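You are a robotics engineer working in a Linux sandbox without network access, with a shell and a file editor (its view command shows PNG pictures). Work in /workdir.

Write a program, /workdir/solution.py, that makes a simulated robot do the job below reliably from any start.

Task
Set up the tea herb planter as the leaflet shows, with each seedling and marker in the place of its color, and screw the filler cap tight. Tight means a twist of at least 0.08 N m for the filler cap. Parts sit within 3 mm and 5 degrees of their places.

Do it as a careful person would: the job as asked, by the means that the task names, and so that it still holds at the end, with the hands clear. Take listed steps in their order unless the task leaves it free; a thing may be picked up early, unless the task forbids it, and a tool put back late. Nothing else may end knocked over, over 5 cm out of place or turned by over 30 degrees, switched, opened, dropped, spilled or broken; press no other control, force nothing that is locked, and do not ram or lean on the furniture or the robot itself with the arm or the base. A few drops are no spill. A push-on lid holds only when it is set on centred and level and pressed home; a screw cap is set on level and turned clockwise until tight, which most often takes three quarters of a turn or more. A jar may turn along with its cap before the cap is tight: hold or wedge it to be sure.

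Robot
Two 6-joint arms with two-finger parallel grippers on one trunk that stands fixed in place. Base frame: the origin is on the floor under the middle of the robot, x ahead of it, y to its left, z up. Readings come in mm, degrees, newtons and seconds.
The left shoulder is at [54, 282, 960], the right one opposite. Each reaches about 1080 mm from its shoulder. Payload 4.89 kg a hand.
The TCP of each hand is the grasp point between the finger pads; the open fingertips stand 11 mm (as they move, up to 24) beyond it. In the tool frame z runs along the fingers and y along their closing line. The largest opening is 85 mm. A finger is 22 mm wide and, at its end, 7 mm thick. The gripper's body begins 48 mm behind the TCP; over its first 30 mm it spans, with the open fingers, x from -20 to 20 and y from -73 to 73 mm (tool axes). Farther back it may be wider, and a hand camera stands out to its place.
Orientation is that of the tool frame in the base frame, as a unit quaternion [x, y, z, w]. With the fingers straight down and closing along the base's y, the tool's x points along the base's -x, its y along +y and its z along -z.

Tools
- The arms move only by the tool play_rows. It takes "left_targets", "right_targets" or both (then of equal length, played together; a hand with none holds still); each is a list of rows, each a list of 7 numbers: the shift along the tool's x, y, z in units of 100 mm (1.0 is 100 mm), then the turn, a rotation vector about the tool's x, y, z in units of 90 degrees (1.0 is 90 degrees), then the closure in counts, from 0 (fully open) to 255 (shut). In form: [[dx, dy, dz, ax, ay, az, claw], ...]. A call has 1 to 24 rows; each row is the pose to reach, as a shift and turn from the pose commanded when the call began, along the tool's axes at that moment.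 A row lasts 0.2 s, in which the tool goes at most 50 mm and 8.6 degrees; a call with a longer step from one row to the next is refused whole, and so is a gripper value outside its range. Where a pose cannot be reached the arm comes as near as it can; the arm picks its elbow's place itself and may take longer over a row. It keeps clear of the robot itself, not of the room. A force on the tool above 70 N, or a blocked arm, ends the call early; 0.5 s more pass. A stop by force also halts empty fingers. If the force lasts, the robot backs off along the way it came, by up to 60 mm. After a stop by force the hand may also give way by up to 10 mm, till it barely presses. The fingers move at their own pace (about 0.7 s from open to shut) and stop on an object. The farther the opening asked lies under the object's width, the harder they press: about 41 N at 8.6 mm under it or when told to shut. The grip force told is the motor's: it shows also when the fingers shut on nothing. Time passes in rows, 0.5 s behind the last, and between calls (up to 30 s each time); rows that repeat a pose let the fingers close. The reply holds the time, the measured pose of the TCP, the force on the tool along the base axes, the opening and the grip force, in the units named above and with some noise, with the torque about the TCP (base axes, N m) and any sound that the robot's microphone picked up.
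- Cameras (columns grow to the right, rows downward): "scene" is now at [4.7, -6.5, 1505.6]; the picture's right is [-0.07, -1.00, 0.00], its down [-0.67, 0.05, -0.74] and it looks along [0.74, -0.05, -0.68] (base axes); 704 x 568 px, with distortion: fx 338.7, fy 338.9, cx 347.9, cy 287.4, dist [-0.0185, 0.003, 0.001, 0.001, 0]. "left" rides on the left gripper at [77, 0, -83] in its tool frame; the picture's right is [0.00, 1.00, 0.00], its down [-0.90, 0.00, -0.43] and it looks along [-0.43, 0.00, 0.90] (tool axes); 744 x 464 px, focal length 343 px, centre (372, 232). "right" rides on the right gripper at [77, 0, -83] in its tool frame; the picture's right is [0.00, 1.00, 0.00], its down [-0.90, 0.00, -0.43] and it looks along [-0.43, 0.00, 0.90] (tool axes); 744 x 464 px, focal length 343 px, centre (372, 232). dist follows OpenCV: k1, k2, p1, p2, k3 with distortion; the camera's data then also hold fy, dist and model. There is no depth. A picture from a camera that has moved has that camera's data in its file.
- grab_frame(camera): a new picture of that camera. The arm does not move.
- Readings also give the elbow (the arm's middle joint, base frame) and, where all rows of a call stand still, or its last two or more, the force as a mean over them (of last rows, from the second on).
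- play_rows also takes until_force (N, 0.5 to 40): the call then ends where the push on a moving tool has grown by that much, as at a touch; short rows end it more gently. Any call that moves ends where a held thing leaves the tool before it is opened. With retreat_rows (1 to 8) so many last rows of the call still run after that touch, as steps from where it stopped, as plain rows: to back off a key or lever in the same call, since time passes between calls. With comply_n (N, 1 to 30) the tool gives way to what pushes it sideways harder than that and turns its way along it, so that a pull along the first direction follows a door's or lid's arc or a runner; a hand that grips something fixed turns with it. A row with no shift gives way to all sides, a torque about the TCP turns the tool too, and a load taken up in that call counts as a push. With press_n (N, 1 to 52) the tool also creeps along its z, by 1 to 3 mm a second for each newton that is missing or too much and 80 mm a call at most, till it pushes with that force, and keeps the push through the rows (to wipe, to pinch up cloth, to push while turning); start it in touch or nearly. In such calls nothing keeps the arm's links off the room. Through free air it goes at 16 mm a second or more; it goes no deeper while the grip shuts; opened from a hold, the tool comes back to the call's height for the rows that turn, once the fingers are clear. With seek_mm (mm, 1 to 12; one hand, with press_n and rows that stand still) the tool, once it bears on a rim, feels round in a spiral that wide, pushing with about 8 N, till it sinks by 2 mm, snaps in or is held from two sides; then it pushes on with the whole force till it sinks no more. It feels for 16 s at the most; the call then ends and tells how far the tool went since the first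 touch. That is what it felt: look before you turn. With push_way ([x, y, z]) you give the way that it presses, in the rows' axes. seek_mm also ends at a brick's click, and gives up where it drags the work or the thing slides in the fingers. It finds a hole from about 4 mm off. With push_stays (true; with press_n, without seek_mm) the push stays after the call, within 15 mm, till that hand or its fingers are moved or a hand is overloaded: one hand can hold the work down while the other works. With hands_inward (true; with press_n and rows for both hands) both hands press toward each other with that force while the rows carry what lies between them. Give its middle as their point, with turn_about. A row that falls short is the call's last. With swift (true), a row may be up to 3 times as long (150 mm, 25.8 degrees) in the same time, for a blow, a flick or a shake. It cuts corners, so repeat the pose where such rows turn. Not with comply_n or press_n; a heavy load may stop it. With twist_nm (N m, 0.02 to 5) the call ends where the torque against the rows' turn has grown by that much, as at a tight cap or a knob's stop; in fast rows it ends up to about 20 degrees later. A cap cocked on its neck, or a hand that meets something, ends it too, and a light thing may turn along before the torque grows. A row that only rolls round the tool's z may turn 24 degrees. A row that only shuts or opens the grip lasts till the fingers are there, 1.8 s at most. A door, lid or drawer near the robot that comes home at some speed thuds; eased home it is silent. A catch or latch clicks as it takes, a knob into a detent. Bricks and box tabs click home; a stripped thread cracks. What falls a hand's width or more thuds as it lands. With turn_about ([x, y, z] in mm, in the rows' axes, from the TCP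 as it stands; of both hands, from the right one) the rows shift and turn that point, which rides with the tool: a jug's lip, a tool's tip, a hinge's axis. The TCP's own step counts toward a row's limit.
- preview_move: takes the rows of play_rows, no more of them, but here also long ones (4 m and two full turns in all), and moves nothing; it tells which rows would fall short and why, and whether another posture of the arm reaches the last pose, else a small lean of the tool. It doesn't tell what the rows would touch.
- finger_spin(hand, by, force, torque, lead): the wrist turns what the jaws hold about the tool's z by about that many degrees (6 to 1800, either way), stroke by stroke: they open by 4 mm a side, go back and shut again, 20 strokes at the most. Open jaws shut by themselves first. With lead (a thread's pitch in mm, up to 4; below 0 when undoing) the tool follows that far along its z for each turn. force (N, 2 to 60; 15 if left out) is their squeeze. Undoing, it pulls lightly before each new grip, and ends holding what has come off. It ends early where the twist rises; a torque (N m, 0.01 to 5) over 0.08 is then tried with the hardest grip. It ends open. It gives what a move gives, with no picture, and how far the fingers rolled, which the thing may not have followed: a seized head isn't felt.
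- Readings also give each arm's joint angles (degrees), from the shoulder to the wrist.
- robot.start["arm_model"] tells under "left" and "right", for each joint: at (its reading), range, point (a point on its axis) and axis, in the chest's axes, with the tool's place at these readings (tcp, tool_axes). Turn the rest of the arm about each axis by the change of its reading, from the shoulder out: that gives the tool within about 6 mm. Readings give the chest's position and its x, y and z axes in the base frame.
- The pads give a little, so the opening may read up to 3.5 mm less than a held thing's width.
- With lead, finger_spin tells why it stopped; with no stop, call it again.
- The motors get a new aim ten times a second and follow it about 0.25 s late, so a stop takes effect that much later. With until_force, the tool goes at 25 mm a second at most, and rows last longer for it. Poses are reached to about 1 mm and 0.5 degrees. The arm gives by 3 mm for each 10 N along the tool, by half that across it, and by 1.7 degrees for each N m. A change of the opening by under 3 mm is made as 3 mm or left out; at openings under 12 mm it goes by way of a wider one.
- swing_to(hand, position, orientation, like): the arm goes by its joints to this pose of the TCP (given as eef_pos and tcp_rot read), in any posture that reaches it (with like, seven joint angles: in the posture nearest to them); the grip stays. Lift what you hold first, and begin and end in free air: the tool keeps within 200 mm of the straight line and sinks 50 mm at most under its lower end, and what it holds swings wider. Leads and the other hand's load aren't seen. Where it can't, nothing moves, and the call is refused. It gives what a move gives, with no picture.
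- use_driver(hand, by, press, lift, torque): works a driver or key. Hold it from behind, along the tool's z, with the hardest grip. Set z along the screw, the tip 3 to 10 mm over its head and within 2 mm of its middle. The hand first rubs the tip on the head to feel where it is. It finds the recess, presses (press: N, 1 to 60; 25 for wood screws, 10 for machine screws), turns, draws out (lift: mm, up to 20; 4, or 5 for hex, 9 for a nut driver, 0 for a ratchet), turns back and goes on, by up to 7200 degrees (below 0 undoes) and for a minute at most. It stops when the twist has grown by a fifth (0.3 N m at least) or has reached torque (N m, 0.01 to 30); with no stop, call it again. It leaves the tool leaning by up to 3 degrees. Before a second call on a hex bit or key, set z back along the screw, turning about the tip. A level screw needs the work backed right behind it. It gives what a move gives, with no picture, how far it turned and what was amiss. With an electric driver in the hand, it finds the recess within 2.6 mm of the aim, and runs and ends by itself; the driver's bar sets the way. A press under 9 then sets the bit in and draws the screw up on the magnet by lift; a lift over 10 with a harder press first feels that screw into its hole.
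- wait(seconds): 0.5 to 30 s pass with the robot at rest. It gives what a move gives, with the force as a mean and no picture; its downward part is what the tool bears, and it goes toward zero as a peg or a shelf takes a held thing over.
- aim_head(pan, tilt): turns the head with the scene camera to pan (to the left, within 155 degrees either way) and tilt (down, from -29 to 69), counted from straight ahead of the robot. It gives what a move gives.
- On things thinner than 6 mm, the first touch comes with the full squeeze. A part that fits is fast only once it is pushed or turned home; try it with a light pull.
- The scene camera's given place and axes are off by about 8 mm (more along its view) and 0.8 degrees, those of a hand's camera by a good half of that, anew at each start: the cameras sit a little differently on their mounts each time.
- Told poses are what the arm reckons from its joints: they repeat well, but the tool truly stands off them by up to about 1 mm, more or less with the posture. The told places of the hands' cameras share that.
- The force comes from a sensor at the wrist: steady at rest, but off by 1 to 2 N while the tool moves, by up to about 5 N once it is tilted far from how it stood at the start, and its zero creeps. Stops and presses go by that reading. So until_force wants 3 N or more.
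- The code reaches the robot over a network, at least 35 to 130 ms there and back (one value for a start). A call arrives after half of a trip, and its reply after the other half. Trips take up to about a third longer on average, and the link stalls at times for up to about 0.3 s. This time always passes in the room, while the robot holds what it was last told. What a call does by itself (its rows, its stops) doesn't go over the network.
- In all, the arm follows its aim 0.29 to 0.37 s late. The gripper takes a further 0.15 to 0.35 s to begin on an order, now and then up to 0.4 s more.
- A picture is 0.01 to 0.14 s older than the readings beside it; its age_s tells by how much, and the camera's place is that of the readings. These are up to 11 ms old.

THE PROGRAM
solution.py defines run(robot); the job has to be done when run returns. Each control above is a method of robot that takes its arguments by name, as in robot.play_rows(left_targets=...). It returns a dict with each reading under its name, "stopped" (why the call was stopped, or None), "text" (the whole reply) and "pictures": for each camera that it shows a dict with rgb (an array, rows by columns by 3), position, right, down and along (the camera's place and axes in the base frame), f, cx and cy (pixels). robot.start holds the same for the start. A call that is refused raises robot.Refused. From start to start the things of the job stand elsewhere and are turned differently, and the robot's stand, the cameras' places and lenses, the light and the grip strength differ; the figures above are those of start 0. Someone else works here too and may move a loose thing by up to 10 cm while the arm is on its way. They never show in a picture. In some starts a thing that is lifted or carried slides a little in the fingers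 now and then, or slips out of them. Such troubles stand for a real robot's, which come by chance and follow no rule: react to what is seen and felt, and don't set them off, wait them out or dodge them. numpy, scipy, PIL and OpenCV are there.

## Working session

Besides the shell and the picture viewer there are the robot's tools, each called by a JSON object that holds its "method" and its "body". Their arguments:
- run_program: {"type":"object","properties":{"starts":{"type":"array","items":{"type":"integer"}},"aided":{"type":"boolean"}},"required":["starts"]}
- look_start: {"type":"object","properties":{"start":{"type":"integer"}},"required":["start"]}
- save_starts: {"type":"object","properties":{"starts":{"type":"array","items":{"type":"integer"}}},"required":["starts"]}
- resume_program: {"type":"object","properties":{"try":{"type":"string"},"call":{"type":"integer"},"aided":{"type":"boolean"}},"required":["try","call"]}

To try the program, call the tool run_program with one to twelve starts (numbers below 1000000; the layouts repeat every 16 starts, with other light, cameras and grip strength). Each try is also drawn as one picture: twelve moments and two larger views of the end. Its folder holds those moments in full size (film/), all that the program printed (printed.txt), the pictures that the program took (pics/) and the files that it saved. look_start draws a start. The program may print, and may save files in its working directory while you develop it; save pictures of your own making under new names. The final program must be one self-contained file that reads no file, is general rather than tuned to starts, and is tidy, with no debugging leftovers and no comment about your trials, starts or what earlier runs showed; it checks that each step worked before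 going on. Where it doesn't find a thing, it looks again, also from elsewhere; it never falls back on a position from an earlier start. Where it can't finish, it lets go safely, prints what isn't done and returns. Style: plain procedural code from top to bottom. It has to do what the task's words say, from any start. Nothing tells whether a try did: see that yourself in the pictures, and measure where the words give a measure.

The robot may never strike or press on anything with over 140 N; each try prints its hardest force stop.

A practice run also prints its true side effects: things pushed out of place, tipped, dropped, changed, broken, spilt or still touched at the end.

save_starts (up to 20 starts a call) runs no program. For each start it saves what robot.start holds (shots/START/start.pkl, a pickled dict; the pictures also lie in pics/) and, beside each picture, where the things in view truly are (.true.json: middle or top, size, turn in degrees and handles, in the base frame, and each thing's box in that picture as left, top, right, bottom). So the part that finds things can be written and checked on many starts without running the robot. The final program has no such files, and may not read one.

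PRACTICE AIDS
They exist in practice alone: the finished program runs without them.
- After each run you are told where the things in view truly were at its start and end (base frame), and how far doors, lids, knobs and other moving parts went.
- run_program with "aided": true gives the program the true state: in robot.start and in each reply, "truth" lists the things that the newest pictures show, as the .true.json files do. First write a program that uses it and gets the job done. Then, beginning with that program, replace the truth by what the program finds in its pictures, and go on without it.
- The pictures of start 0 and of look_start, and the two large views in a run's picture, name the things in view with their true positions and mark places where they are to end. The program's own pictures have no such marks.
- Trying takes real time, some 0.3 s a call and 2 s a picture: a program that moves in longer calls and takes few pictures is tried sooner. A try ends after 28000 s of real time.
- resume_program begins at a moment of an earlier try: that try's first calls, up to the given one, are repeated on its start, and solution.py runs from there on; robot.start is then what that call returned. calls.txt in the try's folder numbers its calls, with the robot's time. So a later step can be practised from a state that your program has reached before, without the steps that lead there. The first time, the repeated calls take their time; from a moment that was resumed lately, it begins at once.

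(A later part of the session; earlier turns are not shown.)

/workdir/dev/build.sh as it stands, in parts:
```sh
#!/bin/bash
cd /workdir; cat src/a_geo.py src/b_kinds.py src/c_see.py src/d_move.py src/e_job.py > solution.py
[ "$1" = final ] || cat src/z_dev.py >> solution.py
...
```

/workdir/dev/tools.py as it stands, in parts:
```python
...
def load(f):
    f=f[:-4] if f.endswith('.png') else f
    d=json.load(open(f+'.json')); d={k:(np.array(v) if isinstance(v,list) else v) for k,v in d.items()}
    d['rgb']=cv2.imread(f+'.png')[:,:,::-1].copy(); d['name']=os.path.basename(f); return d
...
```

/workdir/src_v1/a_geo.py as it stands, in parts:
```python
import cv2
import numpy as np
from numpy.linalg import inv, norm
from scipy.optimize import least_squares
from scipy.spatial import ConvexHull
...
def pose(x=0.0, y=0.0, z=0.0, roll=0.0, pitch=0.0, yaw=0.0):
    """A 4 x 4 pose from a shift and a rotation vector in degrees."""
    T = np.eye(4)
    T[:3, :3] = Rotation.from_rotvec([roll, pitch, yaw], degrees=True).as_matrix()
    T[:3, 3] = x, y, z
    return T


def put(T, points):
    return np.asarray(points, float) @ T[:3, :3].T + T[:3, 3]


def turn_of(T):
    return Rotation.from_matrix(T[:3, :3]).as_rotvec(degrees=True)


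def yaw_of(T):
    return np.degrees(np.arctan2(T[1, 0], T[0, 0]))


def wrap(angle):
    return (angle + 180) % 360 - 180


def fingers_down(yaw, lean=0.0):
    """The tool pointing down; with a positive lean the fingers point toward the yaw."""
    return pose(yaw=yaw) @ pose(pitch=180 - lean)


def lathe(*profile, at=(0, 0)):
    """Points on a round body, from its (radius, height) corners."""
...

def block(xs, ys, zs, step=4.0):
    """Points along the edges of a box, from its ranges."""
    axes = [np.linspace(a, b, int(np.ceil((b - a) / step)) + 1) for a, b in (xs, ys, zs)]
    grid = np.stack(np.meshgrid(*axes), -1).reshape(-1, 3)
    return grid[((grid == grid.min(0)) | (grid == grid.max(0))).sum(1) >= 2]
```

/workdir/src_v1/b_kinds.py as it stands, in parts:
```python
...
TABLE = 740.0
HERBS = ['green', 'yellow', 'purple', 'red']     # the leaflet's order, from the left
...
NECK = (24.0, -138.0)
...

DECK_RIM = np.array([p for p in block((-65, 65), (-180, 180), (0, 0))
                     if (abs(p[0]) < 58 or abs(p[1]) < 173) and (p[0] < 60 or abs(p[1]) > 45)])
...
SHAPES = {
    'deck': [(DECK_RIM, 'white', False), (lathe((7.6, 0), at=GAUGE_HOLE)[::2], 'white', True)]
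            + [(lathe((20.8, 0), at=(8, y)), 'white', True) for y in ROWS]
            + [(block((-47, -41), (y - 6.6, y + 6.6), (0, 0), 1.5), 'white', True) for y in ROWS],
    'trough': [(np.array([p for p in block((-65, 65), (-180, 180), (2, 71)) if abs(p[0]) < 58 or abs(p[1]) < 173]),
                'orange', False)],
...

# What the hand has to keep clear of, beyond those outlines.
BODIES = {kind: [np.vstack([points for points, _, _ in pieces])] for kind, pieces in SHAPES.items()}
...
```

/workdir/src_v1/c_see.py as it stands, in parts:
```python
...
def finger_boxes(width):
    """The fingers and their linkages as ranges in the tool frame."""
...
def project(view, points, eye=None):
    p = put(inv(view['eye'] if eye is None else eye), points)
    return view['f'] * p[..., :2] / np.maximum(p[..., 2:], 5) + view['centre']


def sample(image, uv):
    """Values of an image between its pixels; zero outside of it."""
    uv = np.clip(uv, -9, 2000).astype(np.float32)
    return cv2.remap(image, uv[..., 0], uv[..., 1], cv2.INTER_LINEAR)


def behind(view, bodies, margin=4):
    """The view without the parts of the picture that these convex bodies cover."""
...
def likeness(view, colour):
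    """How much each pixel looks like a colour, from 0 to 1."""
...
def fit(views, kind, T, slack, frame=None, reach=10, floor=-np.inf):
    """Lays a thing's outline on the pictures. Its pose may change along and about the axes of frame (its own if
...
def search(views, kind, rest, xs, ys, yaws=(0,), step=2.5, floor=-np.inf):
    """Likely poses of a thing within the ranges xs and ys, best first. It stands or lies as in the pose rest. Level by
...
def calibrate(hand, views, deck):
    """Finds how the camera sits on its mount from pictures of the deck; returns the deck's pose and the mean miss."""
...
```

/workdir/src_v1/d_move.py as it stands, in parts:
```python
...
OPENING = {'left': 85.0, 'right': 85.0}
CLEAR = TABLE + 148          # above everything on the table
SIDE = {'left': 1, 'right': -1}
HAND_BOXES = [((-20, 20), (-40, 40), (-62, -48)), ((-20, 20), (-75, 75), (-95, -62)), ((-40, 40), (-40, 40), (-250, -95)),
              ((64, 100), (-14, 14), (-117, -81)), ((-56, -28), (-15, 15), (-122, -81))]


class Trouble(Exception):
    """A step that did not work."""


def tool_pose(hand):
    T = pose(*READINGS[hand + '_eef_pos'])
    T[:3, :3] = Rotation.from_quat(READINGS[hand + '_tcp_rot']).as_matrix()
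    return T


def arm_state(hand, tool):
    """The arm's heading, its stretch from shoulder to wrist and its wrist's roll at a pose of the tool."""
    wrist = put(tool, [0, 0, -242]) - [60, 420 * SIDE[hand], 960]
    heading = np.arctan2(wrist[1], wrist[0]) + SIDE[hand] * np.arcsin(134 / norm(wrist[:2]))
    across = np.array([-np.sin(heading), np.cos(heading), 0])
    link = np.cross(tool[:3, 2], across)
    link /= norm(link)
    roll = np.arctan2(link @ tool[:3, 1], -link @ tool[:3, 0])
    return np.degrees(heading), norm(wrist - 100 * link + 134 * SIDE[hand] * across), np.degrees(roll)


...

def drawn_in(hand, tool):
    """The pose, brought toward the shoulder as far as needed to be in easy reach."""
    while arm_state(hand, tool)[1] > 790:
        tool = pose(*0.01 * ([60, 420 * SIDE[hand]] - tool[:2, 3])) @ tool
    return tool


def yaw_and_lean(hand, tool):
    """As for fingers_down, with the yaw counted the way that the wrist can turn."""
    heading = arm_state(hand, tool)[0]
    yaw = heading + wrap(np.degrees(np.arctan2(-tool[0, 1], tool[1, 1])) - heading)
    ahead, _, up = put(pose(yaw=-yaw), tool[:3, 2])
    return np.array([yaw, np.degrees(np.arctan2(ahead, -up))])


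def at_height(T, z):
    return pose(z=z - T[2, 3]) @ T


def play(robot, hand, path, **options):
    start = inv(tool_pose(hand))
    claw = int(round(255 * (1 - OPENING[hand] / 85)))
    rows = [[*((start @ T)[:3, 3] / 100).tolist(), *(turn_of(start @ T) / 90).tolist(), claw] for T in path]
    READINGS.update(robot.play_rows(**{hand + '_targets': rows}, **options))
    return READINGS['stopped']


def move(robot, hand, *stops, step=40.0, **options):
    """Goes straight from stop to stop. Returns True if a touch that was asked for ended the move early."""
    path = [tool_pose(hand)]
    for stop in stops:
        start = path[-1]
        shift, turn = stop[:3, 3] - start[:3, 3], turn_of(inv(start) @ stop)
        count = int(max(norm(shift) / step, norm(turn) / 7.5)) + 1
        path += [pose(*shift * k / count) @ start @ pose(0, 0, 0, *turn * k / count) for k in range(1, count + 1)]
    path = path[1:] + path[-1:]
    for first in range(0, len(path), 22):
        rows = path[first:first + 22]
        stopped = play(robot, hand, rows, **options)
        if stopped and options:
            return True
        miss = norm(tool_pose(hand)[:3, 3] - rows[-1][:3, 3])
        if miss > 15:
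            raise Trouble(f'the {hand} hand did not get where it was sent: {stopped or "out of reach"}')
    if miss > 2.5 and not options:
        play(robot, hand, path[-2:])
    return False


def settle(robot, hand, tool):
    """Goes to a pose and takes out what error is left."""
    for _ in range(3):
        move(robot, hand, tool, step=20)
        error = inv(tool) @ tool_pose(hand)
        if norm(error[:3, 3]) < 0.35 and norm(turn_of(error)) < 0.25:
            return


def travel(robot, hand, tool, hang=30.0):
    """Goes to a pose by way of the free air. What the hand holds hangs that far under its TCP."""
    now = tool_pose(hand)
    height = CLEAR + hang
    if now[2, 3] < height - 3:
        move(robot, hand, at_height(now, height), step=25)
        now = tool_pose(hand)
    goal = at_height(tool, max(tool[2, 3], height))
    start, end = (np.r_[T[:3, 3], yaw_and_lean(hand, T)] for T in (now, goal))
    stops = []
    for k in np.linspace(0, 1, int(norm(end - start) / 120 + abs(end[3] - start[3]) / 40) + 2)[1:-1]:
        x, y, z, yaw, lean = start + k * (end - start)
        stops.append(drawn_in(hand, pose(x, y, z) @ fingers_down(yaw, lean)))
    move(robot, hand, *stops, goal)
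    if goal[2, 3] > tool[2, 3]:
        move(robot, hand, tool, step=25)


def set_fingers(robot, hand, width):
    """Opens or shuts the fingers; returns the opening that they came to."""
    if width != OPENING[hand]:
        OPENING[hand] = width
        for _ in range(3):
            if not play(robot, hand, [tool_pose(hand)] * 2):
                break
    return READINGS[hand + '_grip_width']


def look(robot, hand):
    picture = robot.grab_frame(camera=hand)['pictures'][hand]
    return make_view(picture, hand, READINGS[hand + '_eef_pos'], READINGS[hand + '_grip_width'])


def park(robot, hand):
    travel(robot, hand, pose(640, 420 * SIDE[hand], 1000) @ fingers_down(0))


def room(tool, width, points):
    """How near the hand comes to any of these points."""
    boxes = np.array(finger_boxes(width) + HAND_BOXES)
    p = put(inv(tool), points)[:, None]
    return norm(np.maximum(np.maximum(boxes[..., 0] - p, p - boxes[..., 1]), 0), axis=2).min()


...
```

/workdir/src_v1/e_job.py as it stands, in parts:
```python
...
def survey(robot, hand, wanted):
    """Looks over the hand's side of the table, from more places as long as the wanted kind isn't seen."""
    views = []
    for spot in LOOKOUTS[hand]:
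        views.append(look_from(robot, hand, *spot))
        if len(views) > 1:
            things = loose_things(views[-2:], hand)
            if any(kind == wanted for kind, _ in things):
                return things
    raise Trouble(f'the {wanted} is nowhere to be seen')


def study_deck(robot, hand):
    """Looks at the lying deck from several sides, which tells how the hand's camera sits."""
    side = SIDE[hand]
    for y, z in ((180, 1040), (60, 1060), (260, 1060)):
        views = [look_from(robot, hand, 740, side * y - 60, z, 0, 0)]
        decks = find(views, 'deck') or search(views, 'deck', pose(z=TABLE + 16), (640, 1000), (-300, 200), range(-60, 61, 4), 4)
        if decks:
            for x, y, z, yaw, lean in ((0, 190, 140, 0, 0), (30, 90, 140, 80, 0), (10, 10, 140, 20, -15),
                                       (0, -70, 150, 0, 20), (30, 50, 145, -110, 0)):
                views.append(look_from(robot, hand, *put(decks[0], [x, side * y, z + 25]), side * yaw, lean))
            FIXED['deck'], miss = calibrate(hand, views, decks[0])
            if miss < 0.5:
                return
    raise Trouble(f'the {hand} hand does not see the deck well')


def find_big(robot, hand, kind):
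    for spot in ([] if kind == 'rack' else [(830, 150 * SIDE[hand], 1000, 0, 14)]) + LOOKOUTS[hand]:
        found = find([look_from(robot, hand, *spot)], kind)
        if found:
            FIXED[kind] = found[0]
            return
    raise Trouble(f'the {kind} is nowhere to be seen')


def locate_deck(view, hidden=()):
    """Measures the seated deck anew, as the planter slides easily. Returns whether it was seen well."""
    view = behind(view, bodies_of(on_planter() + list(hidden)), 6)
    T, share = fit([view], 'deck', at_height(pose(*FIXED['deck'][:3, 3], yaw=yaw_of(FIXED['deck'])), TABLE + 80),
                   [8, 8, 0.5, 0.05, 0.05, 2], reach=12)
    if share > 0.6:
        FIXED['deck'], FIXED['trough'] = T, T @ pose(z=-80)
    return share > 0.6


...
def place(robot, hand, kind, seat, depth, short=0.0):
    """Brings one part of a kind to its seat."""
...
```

View /workdir/v/a.png

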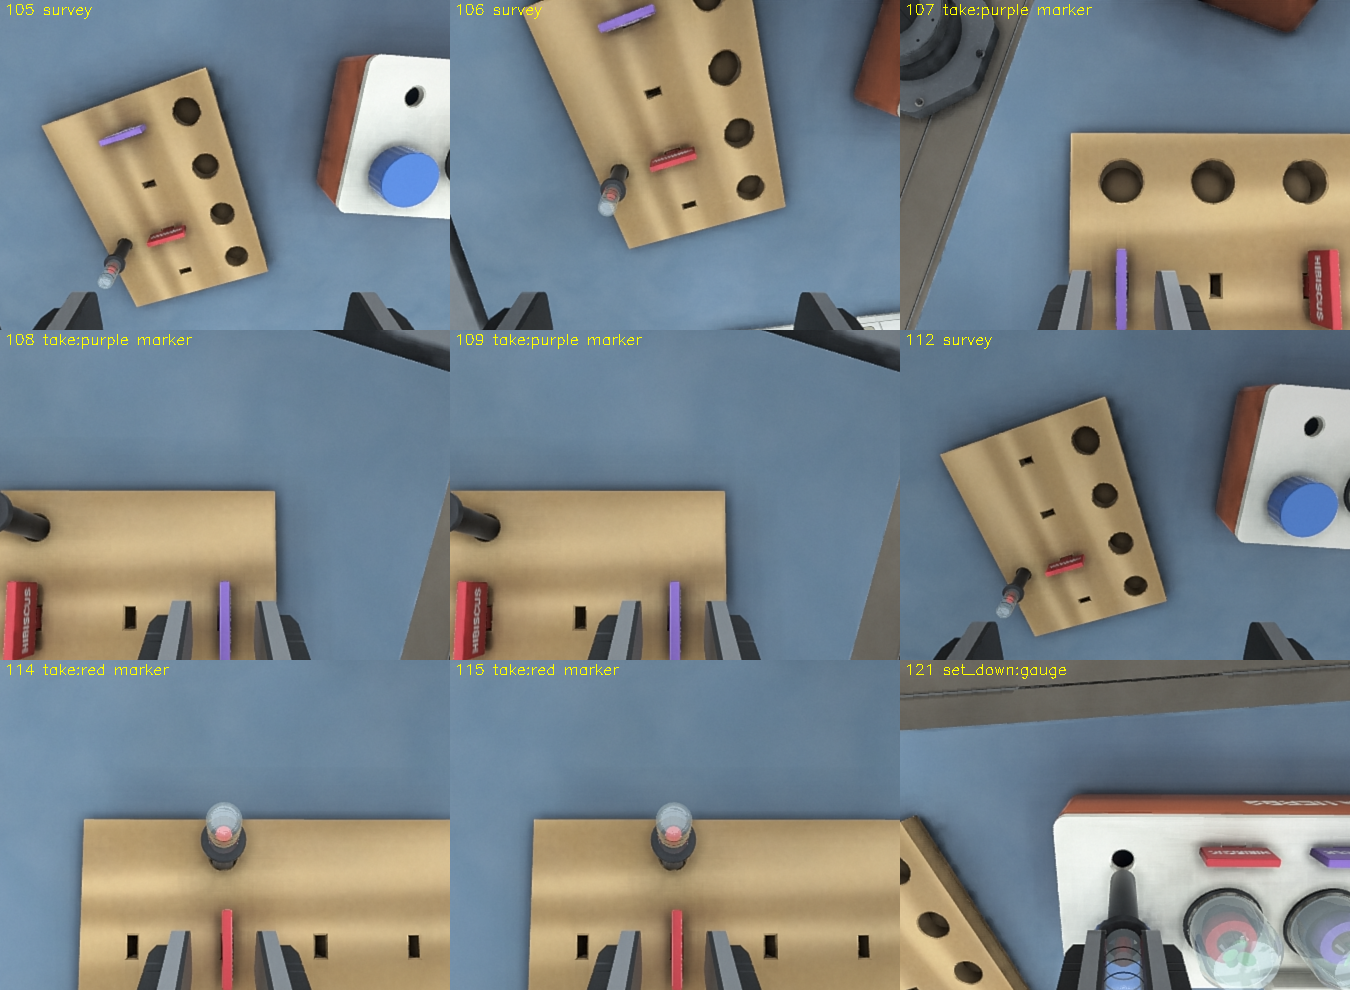

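```bash
cd /workdir
python3 - <<'E'
import re
s=open('src/a_geo.py').read()
s=s.replace('''def wrap(angle):''','''def tilt_of(T):
    return np.degrees(np.arccos(np.clip(T[2, 2], -1, 1)))


def at_height(T, z):
    return pose(z=z - T[2, 3]) @ T


def wrap(angle):''')
i=s.index('def block')
s=s[:i]+'''def block(xs, ys, zs, step=4.0, faces=False):
    """Points along the edges of a box, or all over its faces, from its ranges."""
    axes = [np.linspace(a, b, int(np.ceil((b - a) / step)) + 1) for a, b in (xs, ys, zs)]
    grid = np.stack(np.meshgrid(*axes), -1).reshape(-1, 3)
    return grid[((grid == grid.min(0)) | (grid == grid.max(0))).sum(1) >= (1 if faces else 2)]


def solid(bottom, top, radius=0.0, half=(0, 0), at=(0, 0)):
    """A box that is widened all round by a radius; with a radius alone it is a cylinder."""
    return np.array(at, float), np.array(half, float), radius, bottom, top


def skin(shape):
    """Points round a solid."""
    at, half, radius, bottom, top = shape
    points = lathe((1, bottom), (1, top))[::2]
    points[:, :2] = at + np.clip(3 * half.max() * points[:, :2], -half, half) + radius * points[:, :2]
    return points


def away_from(shape, points):
    """The shortest steps from a solid to points in its frame; zero for those inside of it."""
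    at, half, radius, bottom, top = shape
    flat = points[..., :2] - np.clip(points[..., :2], at - half, at + half)
    flat *= np.maximum(1 - radius / (norm(flat, axis=-1, keepdims=True) + 1e-9), 0)
    return np.concatenate([flat, points[..., 2:] - np.clip(points[..., 2:], bottom, top)], -1)
'''
s=s.replace('import cv2\n','from functools import lru_cache\n\nimport cv2\n').replace('from scipy.optimize','from scipy.ndimage import gaussian_filter\nfrom scipy.optimize')
open('src/a_geo.py','w').write(s)

s=open('src/b_kinds.py').read()
i=s.index('# What the hand has to keep clear of')
s=s[:i]+'''# The room that each thing takes up.
SOLIDS = {
    'table': [solid(-100, 0, half=(2000, 2000))],
    'deck': [solid(-16, 0, 8, (57, 172)), solid(0, 20, half=(6, 35), at=(53.5, 0)), solid(0, 12, 18.7, at=NECK)],
    'trough': [solid(0, 72, 8, (57, 172))],
    'rack': [solid(0, 23, half=(115, 85))],
    'pot': [solid(0, 53, 20.5), solid(40, 42.5, 27)],
    'dome': [solid(0, 47, 25)],
    'cap': [solid(0, 27, 23)],
    'strainer': [solid(0, 40, 13), solid(28, 30, 16.5)],
    'gauge': [solid(0, 105, 7), solid(61.5, 65, 11)],
}
for herb in HERBS:
    SOLIDS[herb + ' seedling'] = [solid(0, 48, 13), solid(48, 78, 15.5)]
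    SOLIDS[herb + ' marker'] = [solid(0, 22, half=(2.5, 6)), solid(22, 44, half=(2.5, 21))]

# The tilts at which a part lies still on a level top.
RESTS = {'pot': (0, 74, 180), 'dome': (0, 90, 180), 'cap': (0, 90, 180), 'strainer': (0, 80), 'seedling': (0, 86),
         'marker': (90,), 'gauge': (86,)}


def make_grip(at, width, wide, hold, loose, leans=(0, 10, 20, 30, -20, -30, 45, -45, 55, -55), beyond=20, short=0, cost=0):
    """A way to take a thing. The fingertips come down to the pose at, in the thing's frame, and reach at most so far
    beyond it when they lean. The thing has that width there; wide, hold and loose are the openings asked on the way
    to it, for holding it and for letting go, which is done so much short of its place."""
    return {'at': at, 'width': width, 'wide': wide, 'hold': hold, 'loose': loose, 'leans': leans, 'beyond': beyond,
            'short': short, 'cost': cost}


GRIPS = {
    'deck': [make_grip(pose(53.5, 0, 5, yaw=90), 12, 26, 0, 26, leans=(0,))],
    'trough': [make_grip(pose(-63, 150, 56, yaw=-90), 4, 30, 0, 24, leans=(0, 10, 20, 30, 40)),
               make_grip(pose(-35, 178, 58), 4, 26, 0, 20, leans=(10, 20, 30, 40), cost=60)],
    'strainer': [make_grip(pose(z=22), 33, 50, 30, 43, short=7)],
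    'cap': [make_grip(pose(z=11), 45, 62, 42, 56, short=-1),
            make_grip(pose(z=19, pitch=180), 45, 62, 42, 56, cost=60)],
    'pot': [make_grip(pose(z=44), 39, 58, 36, 50),
            make_grip(pose(z=30, pitch=180), 35, 62, 31, 58, cost=60)],
    'seedling': [make_grip(pose(z=50.5), 30, 48, 29.7, 40, short=0.5)],
    'dome': [make_grip(pose(z=20), 48.5, 66, 44.5, 57),
             make_grip(pose(z=30, pitch=180), 48.5, 66, 44.5, 57, cost=60)],
    'marker': [make_grip(pose(z=33, yaw=yaw), 5, 24, 0, 14) for yaw in (90, -90)]
              + [make_grip(pose(z=28, yaw=yaw), 42, 54, 39, 49, cost=60) for yaw in (0, 180)]
              + [make_grip(pose(z=24, yaw=yaw), 42, 54, 39, 49, (90, 75, -90, -75), 1.2, cost=90) for yaw in (0, 180)],
    'gauge': [make_grip(pose(z=70), 14, 32, 10, 24),
              make_grip(pose(z=68), 14, 32, 10, 24, (45, 60, 75, 90, -45, -60, -75, -90), 7, cost=60)],
}
'''
open('src/b_kinds.py','w').write(s)

s=open('src/d_move.py').read()
i=s.index('def room(')
s=s[:i]+'''@lru_cache
def hand_skin(width):
    return np.vstack([block(*box, step=5, faces=True) for box in finger_boxes(width)]
                     + [block(*box, step=10, faces=True) for box in HAND_BOXES])


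def hand_points(hand, tool, width):
    """Points all over the hand and the wrist's joints."""
    return np.vstack([put(tool, hand_skin(width))] + [joint + WRIST_JOINT for joint in wrist_joints(hand, tool)])


def bodies_of(things):
    return [put(T, skin(shape)) for kind, T in things for shape in SOLIDS[kind]]


def obstacles(things):
    """The solids of these things, each with its pose and the corners of a roomy box round it."""
    shapes = [(shape, T) for kind, T in things for shape in SOLIDS[kind]]
    return [(shape, T, body.min(0) - 16, body.max(0) + 16) for (shape, T), body in zip(shapes, bodies_of(things))]


def gaps(points, solids):
    """How near the points come to each of those solids that they come near at all."""
    points, found = points[points[:, 2] < CLEAR], [99.0]
    if len(points):
        lowest, highest = points.min(0), points.max(0)
        for shape, T, low, high in solids:
            if (low < highest).all() and (high > lowest).all():
                near = points[((points > low) & (points < high)).all(1)]
                found.append(norm(away_from(shape, (near - T[:3, 3]) @ T[:3, :3]), axis=1).min(initial=99))
    return np.array(found)


def best_pose(hand, frames, grasp, width, solids, limit):
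    """Of these frames, the one in which the tool's pose grasp is in reach, most upright and has the most room.
    Returns its cost and the frame, or None in its stead if all cost more than the limit."""
    choices = []
    for frame in frames:
        tool = frame @ grasp
        if abs(tool[2, 1]) < 0.4 and tool[2, 2] < 0.1 and reachable(hand, tool):
            yaw, lean = yaw_and_lean(hand, tool)
            choices.append((abs(yaw) / 30 + abs(lean) / 4 + max(0, lean - 20) / 2 + 60 * abs(tool[2, 1]), frame))
    best = (limit, None)
    for cost, frame in sorted(choices, key=lambda choice: choice[0]):
        tool = frame @ grasp
        if cost < best[0] and reachable(hand, at_height(tool, max(CLEAR + 30, tool[2, 3] + 60))):
            room = gaps(hand_points(hand, tool, width), solids)
            cost += (np.maximum(12 - room, 0) ** 2).sum() + BLOCKED * (room.min() < 0.5)
            best = min(best, (cost, frame), key=lambda choice: choice[0])
    return best


def carry(robot, hand, tool, load, solids):
    """Brings the tool over a pose, rising only as far as the hand and its load, points in the tool's frame, need to
    clear the solids. Returns why the move was stopped, if it was."""
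    stops = [tool_pose(hand)]
    for T in stops + way(hand, stops[0], tool, 20, 6) + [tool]:
        T = at_height(T, max(stops[-1][2, 3], tool[2, 3] + 8 if T is tool else 0))
        while gaps(np.vstack([hand_points(hand, T, round(OPENING[hand])), put(T, load)]), solids).min() < 14:
            T = pose(z=3) @ T
        if T[2, 3] > stops[-1][2, 3] + 1:
            stops.append(at_height(stops[-1], T[2, 3]))
        stops.append(T)
    return move(robot, hand, *stops[1:], step=24)
'''
i=s.index('HAND_BOXES ='); j=s.index('class Trouble')
s=s[:i]+'''HAND_BOXES = [((-20, 20), (-40, 40), (-62, -48)), ((-23, 23), (-78, 78), (-95, -62)), ((-43, 43), (-43, 43), (-200, -95)),
              ((60, 104), (-18, 18), (-121, -77)), ((-60, -28), (-19, 19), (-126, -77))]
WRIST_JOINT = lathe((1, -56), (30, -48), (48, -30), (56, 0))[::3]
BLOCKED = 2000               # the cost of a pose in which the hand would touch something


'''+s[j:]
i=s.index('def arm_state'); j=s.index('def drawn_in')
s=s[:i]+'''def wrist_joints(hand, tool):
    """Where the wrist's joints are at a pose of the tool, from the tool to the forearm."""
    wrist = put(tool, [0, 0, -242])
    x, y, _ = wrist - SHOULDER[hand]
    heading = np.arctan2(y, x) + SIDE[hand] * np.arcsin(134 / np.hypot(x, y))
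    across = np.array([-np.sin(heading), np.cos(heading), 0])
    link = np.cross(tool[:3, 2], across)
    middle = wrist - 100 * link / norm(link)
    return wrist, middle, middle + 134 * SIDE[hand] * across


def arm_state(hand, tool):
    """The arm's heading, its stretch from shoulder to wrist and its wrist's roll at a pose of the tool."""
    wrist, middle, forearm = wrist_joints(hand, tool)
    across, link = SIDE[hand] * (forearm - middle), wrist - middle
    heading, roll = np.degrees([np.arctan2(-across[0], across[1]), np.arctan2(link @ tool[:3, 1], -link @ tool[:3, 0])])
    return heading, norm(forearm - SHOULDER[hand]), roll


def reachable(hand, tool):
    heading, stretch, roll = arm_state(hand, tool)
    sideways = put(pose(yaw=-heading), tool[:3, 2])[1]
    return 350 < stretch < 803 and abs(roll) < 166 and abs(sideways) < 0.85


'''+s[j:]
s=s.replace("SIDE = {'left': 1, 'right': -1}\n","SIDE = {'left': 1, 'right': -1}\nSHOULDER = {'left': np.array([60, 420, 960]), 'right': np.array([60, -420, 960])}\n")
s=s.replace("([60, 420 * SIDE[hand]] - tool[:2, 3])","(SHOULDER[hand][:2] - tool[:2, 3])")
s=s.replace('''def at_height(T, z):
    return pose(z=z - T[2, 3]) @ T


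''','')
i=s.index('def move('); j=s.index('def settle')
s=s[:i]+'''def move(robot, hand, *stops, step=40.0, **options):
    """Goes straight from stop to stop. Returns why it ended early: at a touch, or as the hand lost its load."""
    path = [tool_pose(hand)]
    for stop in stops:
        start = path[-1]
        shift, turn = stop[:3, 3] - start[:3, 3], turn_of(inv(start) @ stop)
        count = int(max(norm(shift) / step, norm(turn) / 7.5)) + 1
        path += [pose(*shift * k / count) @ start @ pose(0, 0, 0, *turn * k / count) for k in range(1, count + 1)]
    path = path[1:] + path[-1:]
    for first in range(0, len(path), 22):
        rows = path[first:first + 22]
        stopped = play(robot, hand, rows, **options)
        if stopped and (options or LOST in stopped):
            return stopped
        error = inv(rows[-1]) @ tool_pose(hand)
        miss = norm(error[:3, 3])
        if miss > 9 or norm(turn_of(error)) > 4:
            raise Trouble(f'the {hand} hand did not get where it was sent: {stopped or "out of reach"}')
    if miss > 2.5 and not options:
        play(robot, hand, path[-2:])
    return ''


'''+s[j:]
s=s.replace("BLOCKED = 2000","LOST = 'left the tool'       # in the reply to a move in which the load fell\nBLOCKED = 2000")
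i=s.index('def travel('); j=s.index('def set_fingers')
s=s[:i]+'''def way(hand, start, end, shift, turn):
    """Poses in reach between two poses of the tool, at most that shift and turn apart."""
    start, end = (np.r_[T[:3, 3], yaw_and_lean(hand, T)] for T in (start, end))
    count = int(max(norm((end - start)[:3]) / shift, norm((end - start)[3:]) / turn)) + 2
    return [drawn_in(hand, pose(x, y, z) @ fingers_down(yaw, lean)) for x, y, z, yaw, lean in np.linspace(start, end, count)[1:-1]]


def travel(robot, hand, tool):
    """Takes the empty hand to a pose by way of the free air."""
    start, end = (at_height(T, max(T[2, 3], CLEAR + 30)) for T in (tool_pose(hand), tool))
    if tool_pose(hand)[2, 3] < start[2, 3] - 3:
        move(robot, hand, start, step=25)
    move(robot, hand, *way(hand, start, end, 110, 30), end)
    if tool[2, 3] < end[2, 3]:
        move(robot, hand, tool, step=25)


'''+s[j:]
s=s.replace('''    travel(robot, hand, pose(640, 420 * SIDE[hand], 1000) @ fingers_down(0))
''','''    rest = pose(640, 420 * SIDE[hand], 1000) @ fingers_down(0)
    if norm(tool_pose(hand)[:3, 3] - rest[:3, 3]) > 10:
        travel(robot, hand, rest)
''')
open('src/d_move.py','w').write(s)
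E
grep -n "miss\|fell\|short" runs/020_start3/calls.txt | head -3; head -c 600 runs/020_start3/calls.txt
```

```text
1 2.2 s play_rows
2 3.9 s play_rows
3 4.1 s grab_frame
4 6.1 s play_rows
5 6.2 s grab_frame
6 9.6 s play_rows
7 9.7 s grab_frame
8 12.5 s play_rows
9 12.5 s grab_frame
10 14.8 s play_rows
11 14.8 s grab_frame
12 18.8 s play_rows
13 18.9 s grab_frame
14 23.7 s play_rows
15 23.8 s grab_frame
16 26.4 s play_rows
17 26.5 s grab_frame
18 29.1 s play_rows
19 31.9 s play_rows
20 31.9 s grab_frame
21 34.0 s play_rows
22 34.1 s grab_frame
23 37.5 s play_rows
24 37.6 s grab_frame
25 40.4 s play_rows
26 40.4 s grab_frame
27 42.6 s play_rows
28 42.7 s grab_frame
29 46.7 s play_rows
30 46.8 s grab_frame
31
```

```bash
cd /workdir; cat > src/e_find.py <<'E'


# ---------------------------------------------------------------- finding things

FIXED = {}          # the poses of the deck, the trough and the rack, as last seen
PLACED = []         # (kind, pose on the deck) of the parts that are in their places
LOOSE = []          # (kind, pose) of the parts that wait for their turn, as last seen
BIG = ['deck', 'trough', 'rack']
KIT = {'left': ['strainer', 'cap'] + ['pot', 'dome'] * 4,        # the parts on the table, and those in the rack
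       'right': [herb + part for part in (' seedling', ' marker') for herb in HERBS] + ['gauge']}
OTHER = {'left': 'right', 'right': 'left'}
LOOKOUTS = {        # x, y, z, yaw and lean of the tool
    'left': [(740, 220, 1040, 0, 0), (860, 280, 1000, 0, 14), (800, 420, 1030, 0, 5), (900, 160, 1000, 0, 25)],
    'right': [(790, -350, 1030, 0, 0), (860, -410, 1000, 0, 5), (740, -220, 1040, 0, 0), (900, -280, 1000, 0, 25)],
}


def look_from(robot, hand, x, y, z, yaw, lean):
    if tool_pose(hand)[2, 3] < CLEAR:
        move(robot, hand, at_height(tool_pose(hand), CLEAR + 30), step=25)
    OPENING[hand] = 85
    travel(robot, hand, drawn_in(hand, pose(x, y, z) @ fingers_down(yaw, lean)))
    return look(robot, hand)


def on_planter():
    return [(kind, FIXED['deck'] @ seat) for kind, seat in PLACED]


def set_up():
    return [('table', pose(z=TABLE))] + list(FIXED.items()) + on_planter()


def still_wanted(kind):
    return (KIT['left'] + KIT['right']).count(kind) - sum(k == kind for k, _ in PLACED)


def middle_of(kind, T):
    return put(T, SHAPES[kind][0][0].mean(0))


def ground(point):
    """The height of the table, the rack or the planter under a point."""
    column = np.linspace([*point[:2], TABLE], [*point[:2], CLEAR], 297)
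    inside = [~away_from(shape, put(inv(T), column)).any(1) for kind, T in set_up() for shape in SOLIDS[kind]]
    return column[np.any(inside, 0), 2].max()


def floor_of(kind, T):
    """The height under which a part is hidden in whatever holds it."""
    return -np.inf if kind in BIG + ['dome', 'cap'] else ground(middle_of(kind, T)) - 1


def refit(views, kind, T, reach=12):
    """Lays a thing's outline on the pictures once more, letting it shift along the table."""
    slack = [20, 20, 0, 0, 0, 5] if kind in BIG else [5, 5, 0, 0, 0, 0]
    return fit(views, kind, T, slack, pose(*T[:3, 3]), reach, floor_of(kind, T))


def find_parts(views, hand, near=None):
    """The parts in view that stand as they came, on the table for the left hand or in the rack for the right one."""
    xs, ys = ((640, 1140), (-640, 560)) if near is None else near[:2, 3:] + [-130, 130]
    rest, floor, found = pose(z=TABLE), -np.inf, []
    if hand == 'right':
        xs, ys = FIXED['rack'][:2, 3:] + [-130, 130]
        rest, floor = pose(z=TABLE + 5, yaw=yaw_of(FIXED['rack'])), TABLE + 23
    views = [behind(view, bodies_of(on_planter())) for view in views]
    for kind in filter(still_wanted, dict.fromkeys(KIT[hand])):
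        fits = [refit(views, kind, guess, 8) for guess in search(views, kind, rest, xs, ys, floor=floor)]
        best = []
        for T, share in sorted(fits, key=lambda f: -f[1]):
            if share > 0.55 and all(norm(T[:3, 3] - other[:3, 3]) > 15 for other in best):
                best.append(T)
        found += [(kind, T) for T in best[:still_wanted(kind)]]
    return found


def find_big(views, kind, z):
    """The pose of the deck, the trough or the rack at that height, or None."""
    guesses = search(views, kind, pose(z=z), (640, 1140), (-640, 560), range(-60, 61, 4), 4)
    fits = [refit(views, kind, guess) for guess in guesses[:3]]
    if kind in FIXED:
        T, share = refit(views, kind, pose(*FIXED[kind][:2, 3], z, yaw=yaw_of(FIXED[kind])), 6)
        fits.append((T, share + 0.1 * (share > 0.5)))
    T, share = max(fits + [(None, 0.55)], key=lambda f: f[1])
    return T


def locate_big(robot, hand, kind, z):
    """Looks for the deck, the trough or the rack from one place after another."""
    for spot in ([] if kind == 'rack' else [(830, 150 * SIDE[hand], 1000, 0, 14)]) + LOOKOUTS[hand]:
        T = find_big([behind(look_from(robot, hand, *spot), bodies_of(on_planter()) if kind == 'rack' else [])], kind, z)
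        if T is not None:
            FIXED[kind] = T
            return
    raise Trouble(f'the {kind} is nowhere to be seen')


def survey(robot, hand, wanted):
    """Looks over the hand's side of the table, from more places as long as the wanted kind isn't seen."""
    park(robot, OTHER[hand])
    views = [look_from(robot, hand, *LOOKOUTS[hand][0])]
    for spot in LOOKOUTS[hand][1:]:
        views = [views[-1], look_from(robot, hand, *spot)]
        rack = find_big(views, 'rack', TABLE) if hand == 'right' else None
        if rack is not None:
            FIXED['rack'] = rack
        LOOSE[:] = [(kind, T) for kind, T in LOOSE if kind not in KIT[hand]] + find_parts(views, hand)
        if any(kind == wanted for kind, _ in LOOSE):
            return


def study_deck(robot, hand):
    """Looks at the lying deck from several sides, which tells how the hand's camera sits."""
    park(robot, OTHER[hand])
    side = SIDE[hand]
    for y, z in ((180, 1040), (60, 1060), (260, 1060)):
        views = [look_from(robot, hand, 740, side * y - 60, z, 0, 0)]
        guesses = search(views, 'deck', pose(z=TABLE + 16), (640, 1000), (-300, 200), range(-60, 61, 4), 4)
        if guesses:
            deck = refit(views, 'deck', guesses[0])[0]
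            for x, y, z, yaw, lean in ((0, 190, 140, 0, 0), (30, 90, 140, 80, 0), (10, 10, 140, 20, -15),
                                       (0, -70, 150, 0, 20), (30, 50, 145, -110, 0)):
                views.append(look_from(robot, hand, *put(deck, [x, side * y, z + 25]), side * yaw, lean))
            FIXED['deck'], miss = calibrate(hand, views, deck)
            if miss < 0.5:
                return
    raise Trouble(f'the {hand} hand does not see the deck well')


def locate_deck(view, hidden=()):
    """Measures the seated deck anew, as the planter slides easily. Returns whether it was seen well."""
    view = behind(view, bodies_of(on_planter() + list(hidden)), 6)
    T, share = fit([view], 'deck', pose(*FIXED['deck'][:2, 3], TABLE + 80, yaw=yaw_of(FIXED['deck'])),
                   [8, 8, 0.5, 0.05, 0.05, 2], reach=12)
    if share > 0.6:
        FIXED['deck'], FIXED['trough'] = T, T @ pose(z=-80)
    return share > 0.6


# ---------------------------------------------------------------- finding a part that has gone astray

def look_round(robot, hand, point):
    """Three pictures of a place, from different sides."""
    park(robot, OTHER[hand])
    z = max(point[2] + 120, CLEAR + 30)
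    back = 0.55 * (z + 83 - point[2]) - 77
    return [look_from(robot, hand, *put(pose(*point[:2], z, yaw=yaw), [-back, 0, 0]), yaw, 0) for yaw in (0, -110, 110)]


def colour_spots(views, kind, point):
    """The places round a point where the pictures agree on a part's colour, best first."""
    colour = SHAPES[kind][0][1]
    alike = [(k, T) for k, T in on_planter() + LOOSE if SHAPES[k][0][1] in {colour, LOOKS_LIKE.get(colour)}]
    views = [behind(view, bodies_of(alike)) for view in views]
    grid = np.stack(np.meshgrid(np.arange(-240, 241, 6.0) + point[0], np.arange(-240, 241, 6.0) + point[1],
                                np.arange(TABLE + 3, CLEAR, 6), indexing='ij'), -1)
    like, seen = 0, 0.5
    for view in views:
        uv = project(view, grid.reshape(-1, *grid.shape[2:]))
        like = like + sample(likeness(view, colour) * view['free'], uv)
        seen = seen + sample(view['free'], uv)
    score = gaussian_filter((like / seen).reshape(grid.shape[:3]) ** 2, 1.3)
    points, score = grid[score > 0.02], score[score > 0.02]
    gap = np.min([norm(away_from(shape, put(inv(T), points)), axis=1) for shape, T, _, _ in obstacles(set_up())], 0)
    score *= (gap > 0) * (gap < 40) * (abs(points[:, 0] - 890) < 250) * (abs(points[:, 1] + 40) < 600)
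    spots = []
    while len(spots) < 3 and score.any():
        distance = norm(points - points[score.argmax()], axis=1)
        spots.append(np.average(points, 0, score ** 2 * (distance < 30)))
        score[distance < 50] = 0
    return spots


def in_the_clear(view, point):
    """The view without the known things that stand between the camera and a point."""
    front = []
    for shape, T, _, _ in obstacles(set_up()[1:] + LOOSE):
        here, eye = put(inv(T), [point, view['eye'][:3, 3]])
        step = away_from(shape, here)
        if (eye - here + step) @ step < 0:
            front.append(put(T, skin(shape)))
    return behind(view, front, 2)


def resting(kind, T, z):
    """The pose, raised or lowered till the part touches that height."""
    return pose(z=z - min(put(T, points)[:, 2].min() for points, _, _ in SHAPES[kind])) @ T


def any_pose(views, kind, point):
    """The pose, at any tilt, in which a part near a point fits the pictures best, and how well it does."""
    views = [in_the_clear(view, point) for view in views]
    name, middle = kind.split()[-1], SHAPES[kind][0][0].mean(0)
    shifts = np.stack(np.meshgrid(*[np.linspace(-12, 12, 5)] * 3), -1).reshape(-1, 3)
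    guesses = []
    for tilt in range(0, 181, 30):
        for yaw in range(0, 360, 20 if tilt % 180 else 360):
            for roll in range(0, 180, 30 if name == 'marker' else 180):
                T = pose(*point, yaw=yaw) @ pose(pitch=tilt) @ pose(yaw=roll) @ pose(*-SHAPES[kind][name == 'pot'][0].mean(0))
                shares = cover(views, kind, T, shifts)
                guesses.append((shares.max() + (tilt % 180 == 0), pose(*shifts[shares.argmax()]) @ T))
    fits = []
    for _, T in sorted(guesses, key=lambda guess: -guess[0])[:14]:
        for reach in (12, 6):
            T, share = fit(views, kind, T, [10, 10, 10, 20, 20, 20 * (name == 'marker')], T @ pose(*middle), reach,
                           floor_of(kind, T))
        fits.append((T, share * cover(views, kind, T, np.zeros((1, 3)), floor_of(kind, T))[0] ** 0.5))
    T, share = max(fits, key=lambda f: f[1])
    level = pose(*T[:3, 3], yaw=np.degrees(np.arctan2(T[1, 2], T[0, 2])))
    if name != 'marker':
        T = level @ pose(pitch=tilt_of(T))
    tilt = min(RESTS[name], key=lambda rest: abs(rest - tilt_of(T)))
    still = pose(*middle_of(kind, T) - middle_of(kind, level @ pose(pitch=tilt))) @ level @ pose(pitch=tilt)
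    still = resting(kind, still, ground(middle_of(kind, T)))
    still, still_share = fit(views, kind, still, [5, 5, 0, 0, 0, 10], pose(*middle_of(kind, still)), 6)
    still_share *= cover(views, kind, still, np.zeros((1, 3)))[0] ** 0.5
    return (still, still_share) if still_share > share - 0.06 else (T, share)


def hunt(robot, hand, kind, point):
    """Finds a part that has fallen or been moved, however it lies: first round a point, then all over the table."""
    elsewhere = [('left', (790, 250)), ('right', (790, -350)), ('right', (760, -60)), ('left', (960, 120)),
                 ('right', (960, -250)), ('left', (900, 430))]
    tried = []
    for hand, place in [(hand, point[:2])] + sorted(elsewhere, key=lambda e: norm(e[1] - point[:2])):
        place = np.r_[place, ground(place) + 15]
        wide = look_round(robot, hand, place)
        for spot in colour_spots(wide, kind, place):
            if all(norm(spot - other) > 25 for other in tried):
                tried.append(spot)
                views = wide if norm(spot - place) < 45 else look_round(robot, hand, spot)
                spot = min(colour_spots(views, kind, spot) + [spot + 20], key=lambda near: norm(near - spot))
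                T, share = any_pose(views, kind, spot)
                if share > 0.5:
                    return hand, T
    raise Trouble(f'the {kind} is nowhere to be seen')
E
cat >> src/c_see.py <<'E'


def cover(views, kind, T, shifts, floor=-np.inf):
    """How much of a thing at pose T, moved by each of the shifts, shows its colours in the pictures."""
    total, seen = np.zeros(len(shifts)), 8.0
    for points, colour, _ in SHAPES[kind]:
        inner = put(T, 0.85 * points[::len(points) // 40] + 0.15 * points.mean(0))
        inner = inner[inner[:, 2] > floor]
        for view in views if len(inner) else []:
            uv = project(view, inner + shifts[:, None])
            likes = {c: sample(likeness(view, c), uv) for _, c, _ in SHAPES[kind]}
            free = sample(view['free'], uv)
            total += (free * (likes[colour] + np.max(list(likes.values()), 0)) / 2).sum(1)
            seen += free.sum(1)
    return total / seen
E
python3 - <<'E'
s=open('/workdir/src/b_kinds.py').read()
s=s.replace("DECK_RIM =","LOOKS_LIKE = {'black': 'slate', 'slate': 'black', 'grey': 'clear', 'clear': 'grey'}\n\nDECK_RIM =",1).replace("}\n\nLOOKS_LIKE","}\nLOOKS_LIKE")
open('/workdir/src/b_kinds.py','w').write(s)
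E
git -C /workdir status >/dev/null 2>&1 || echo nogit; mv src/e_job.py src/f_job.py
```

```text
nogit
```

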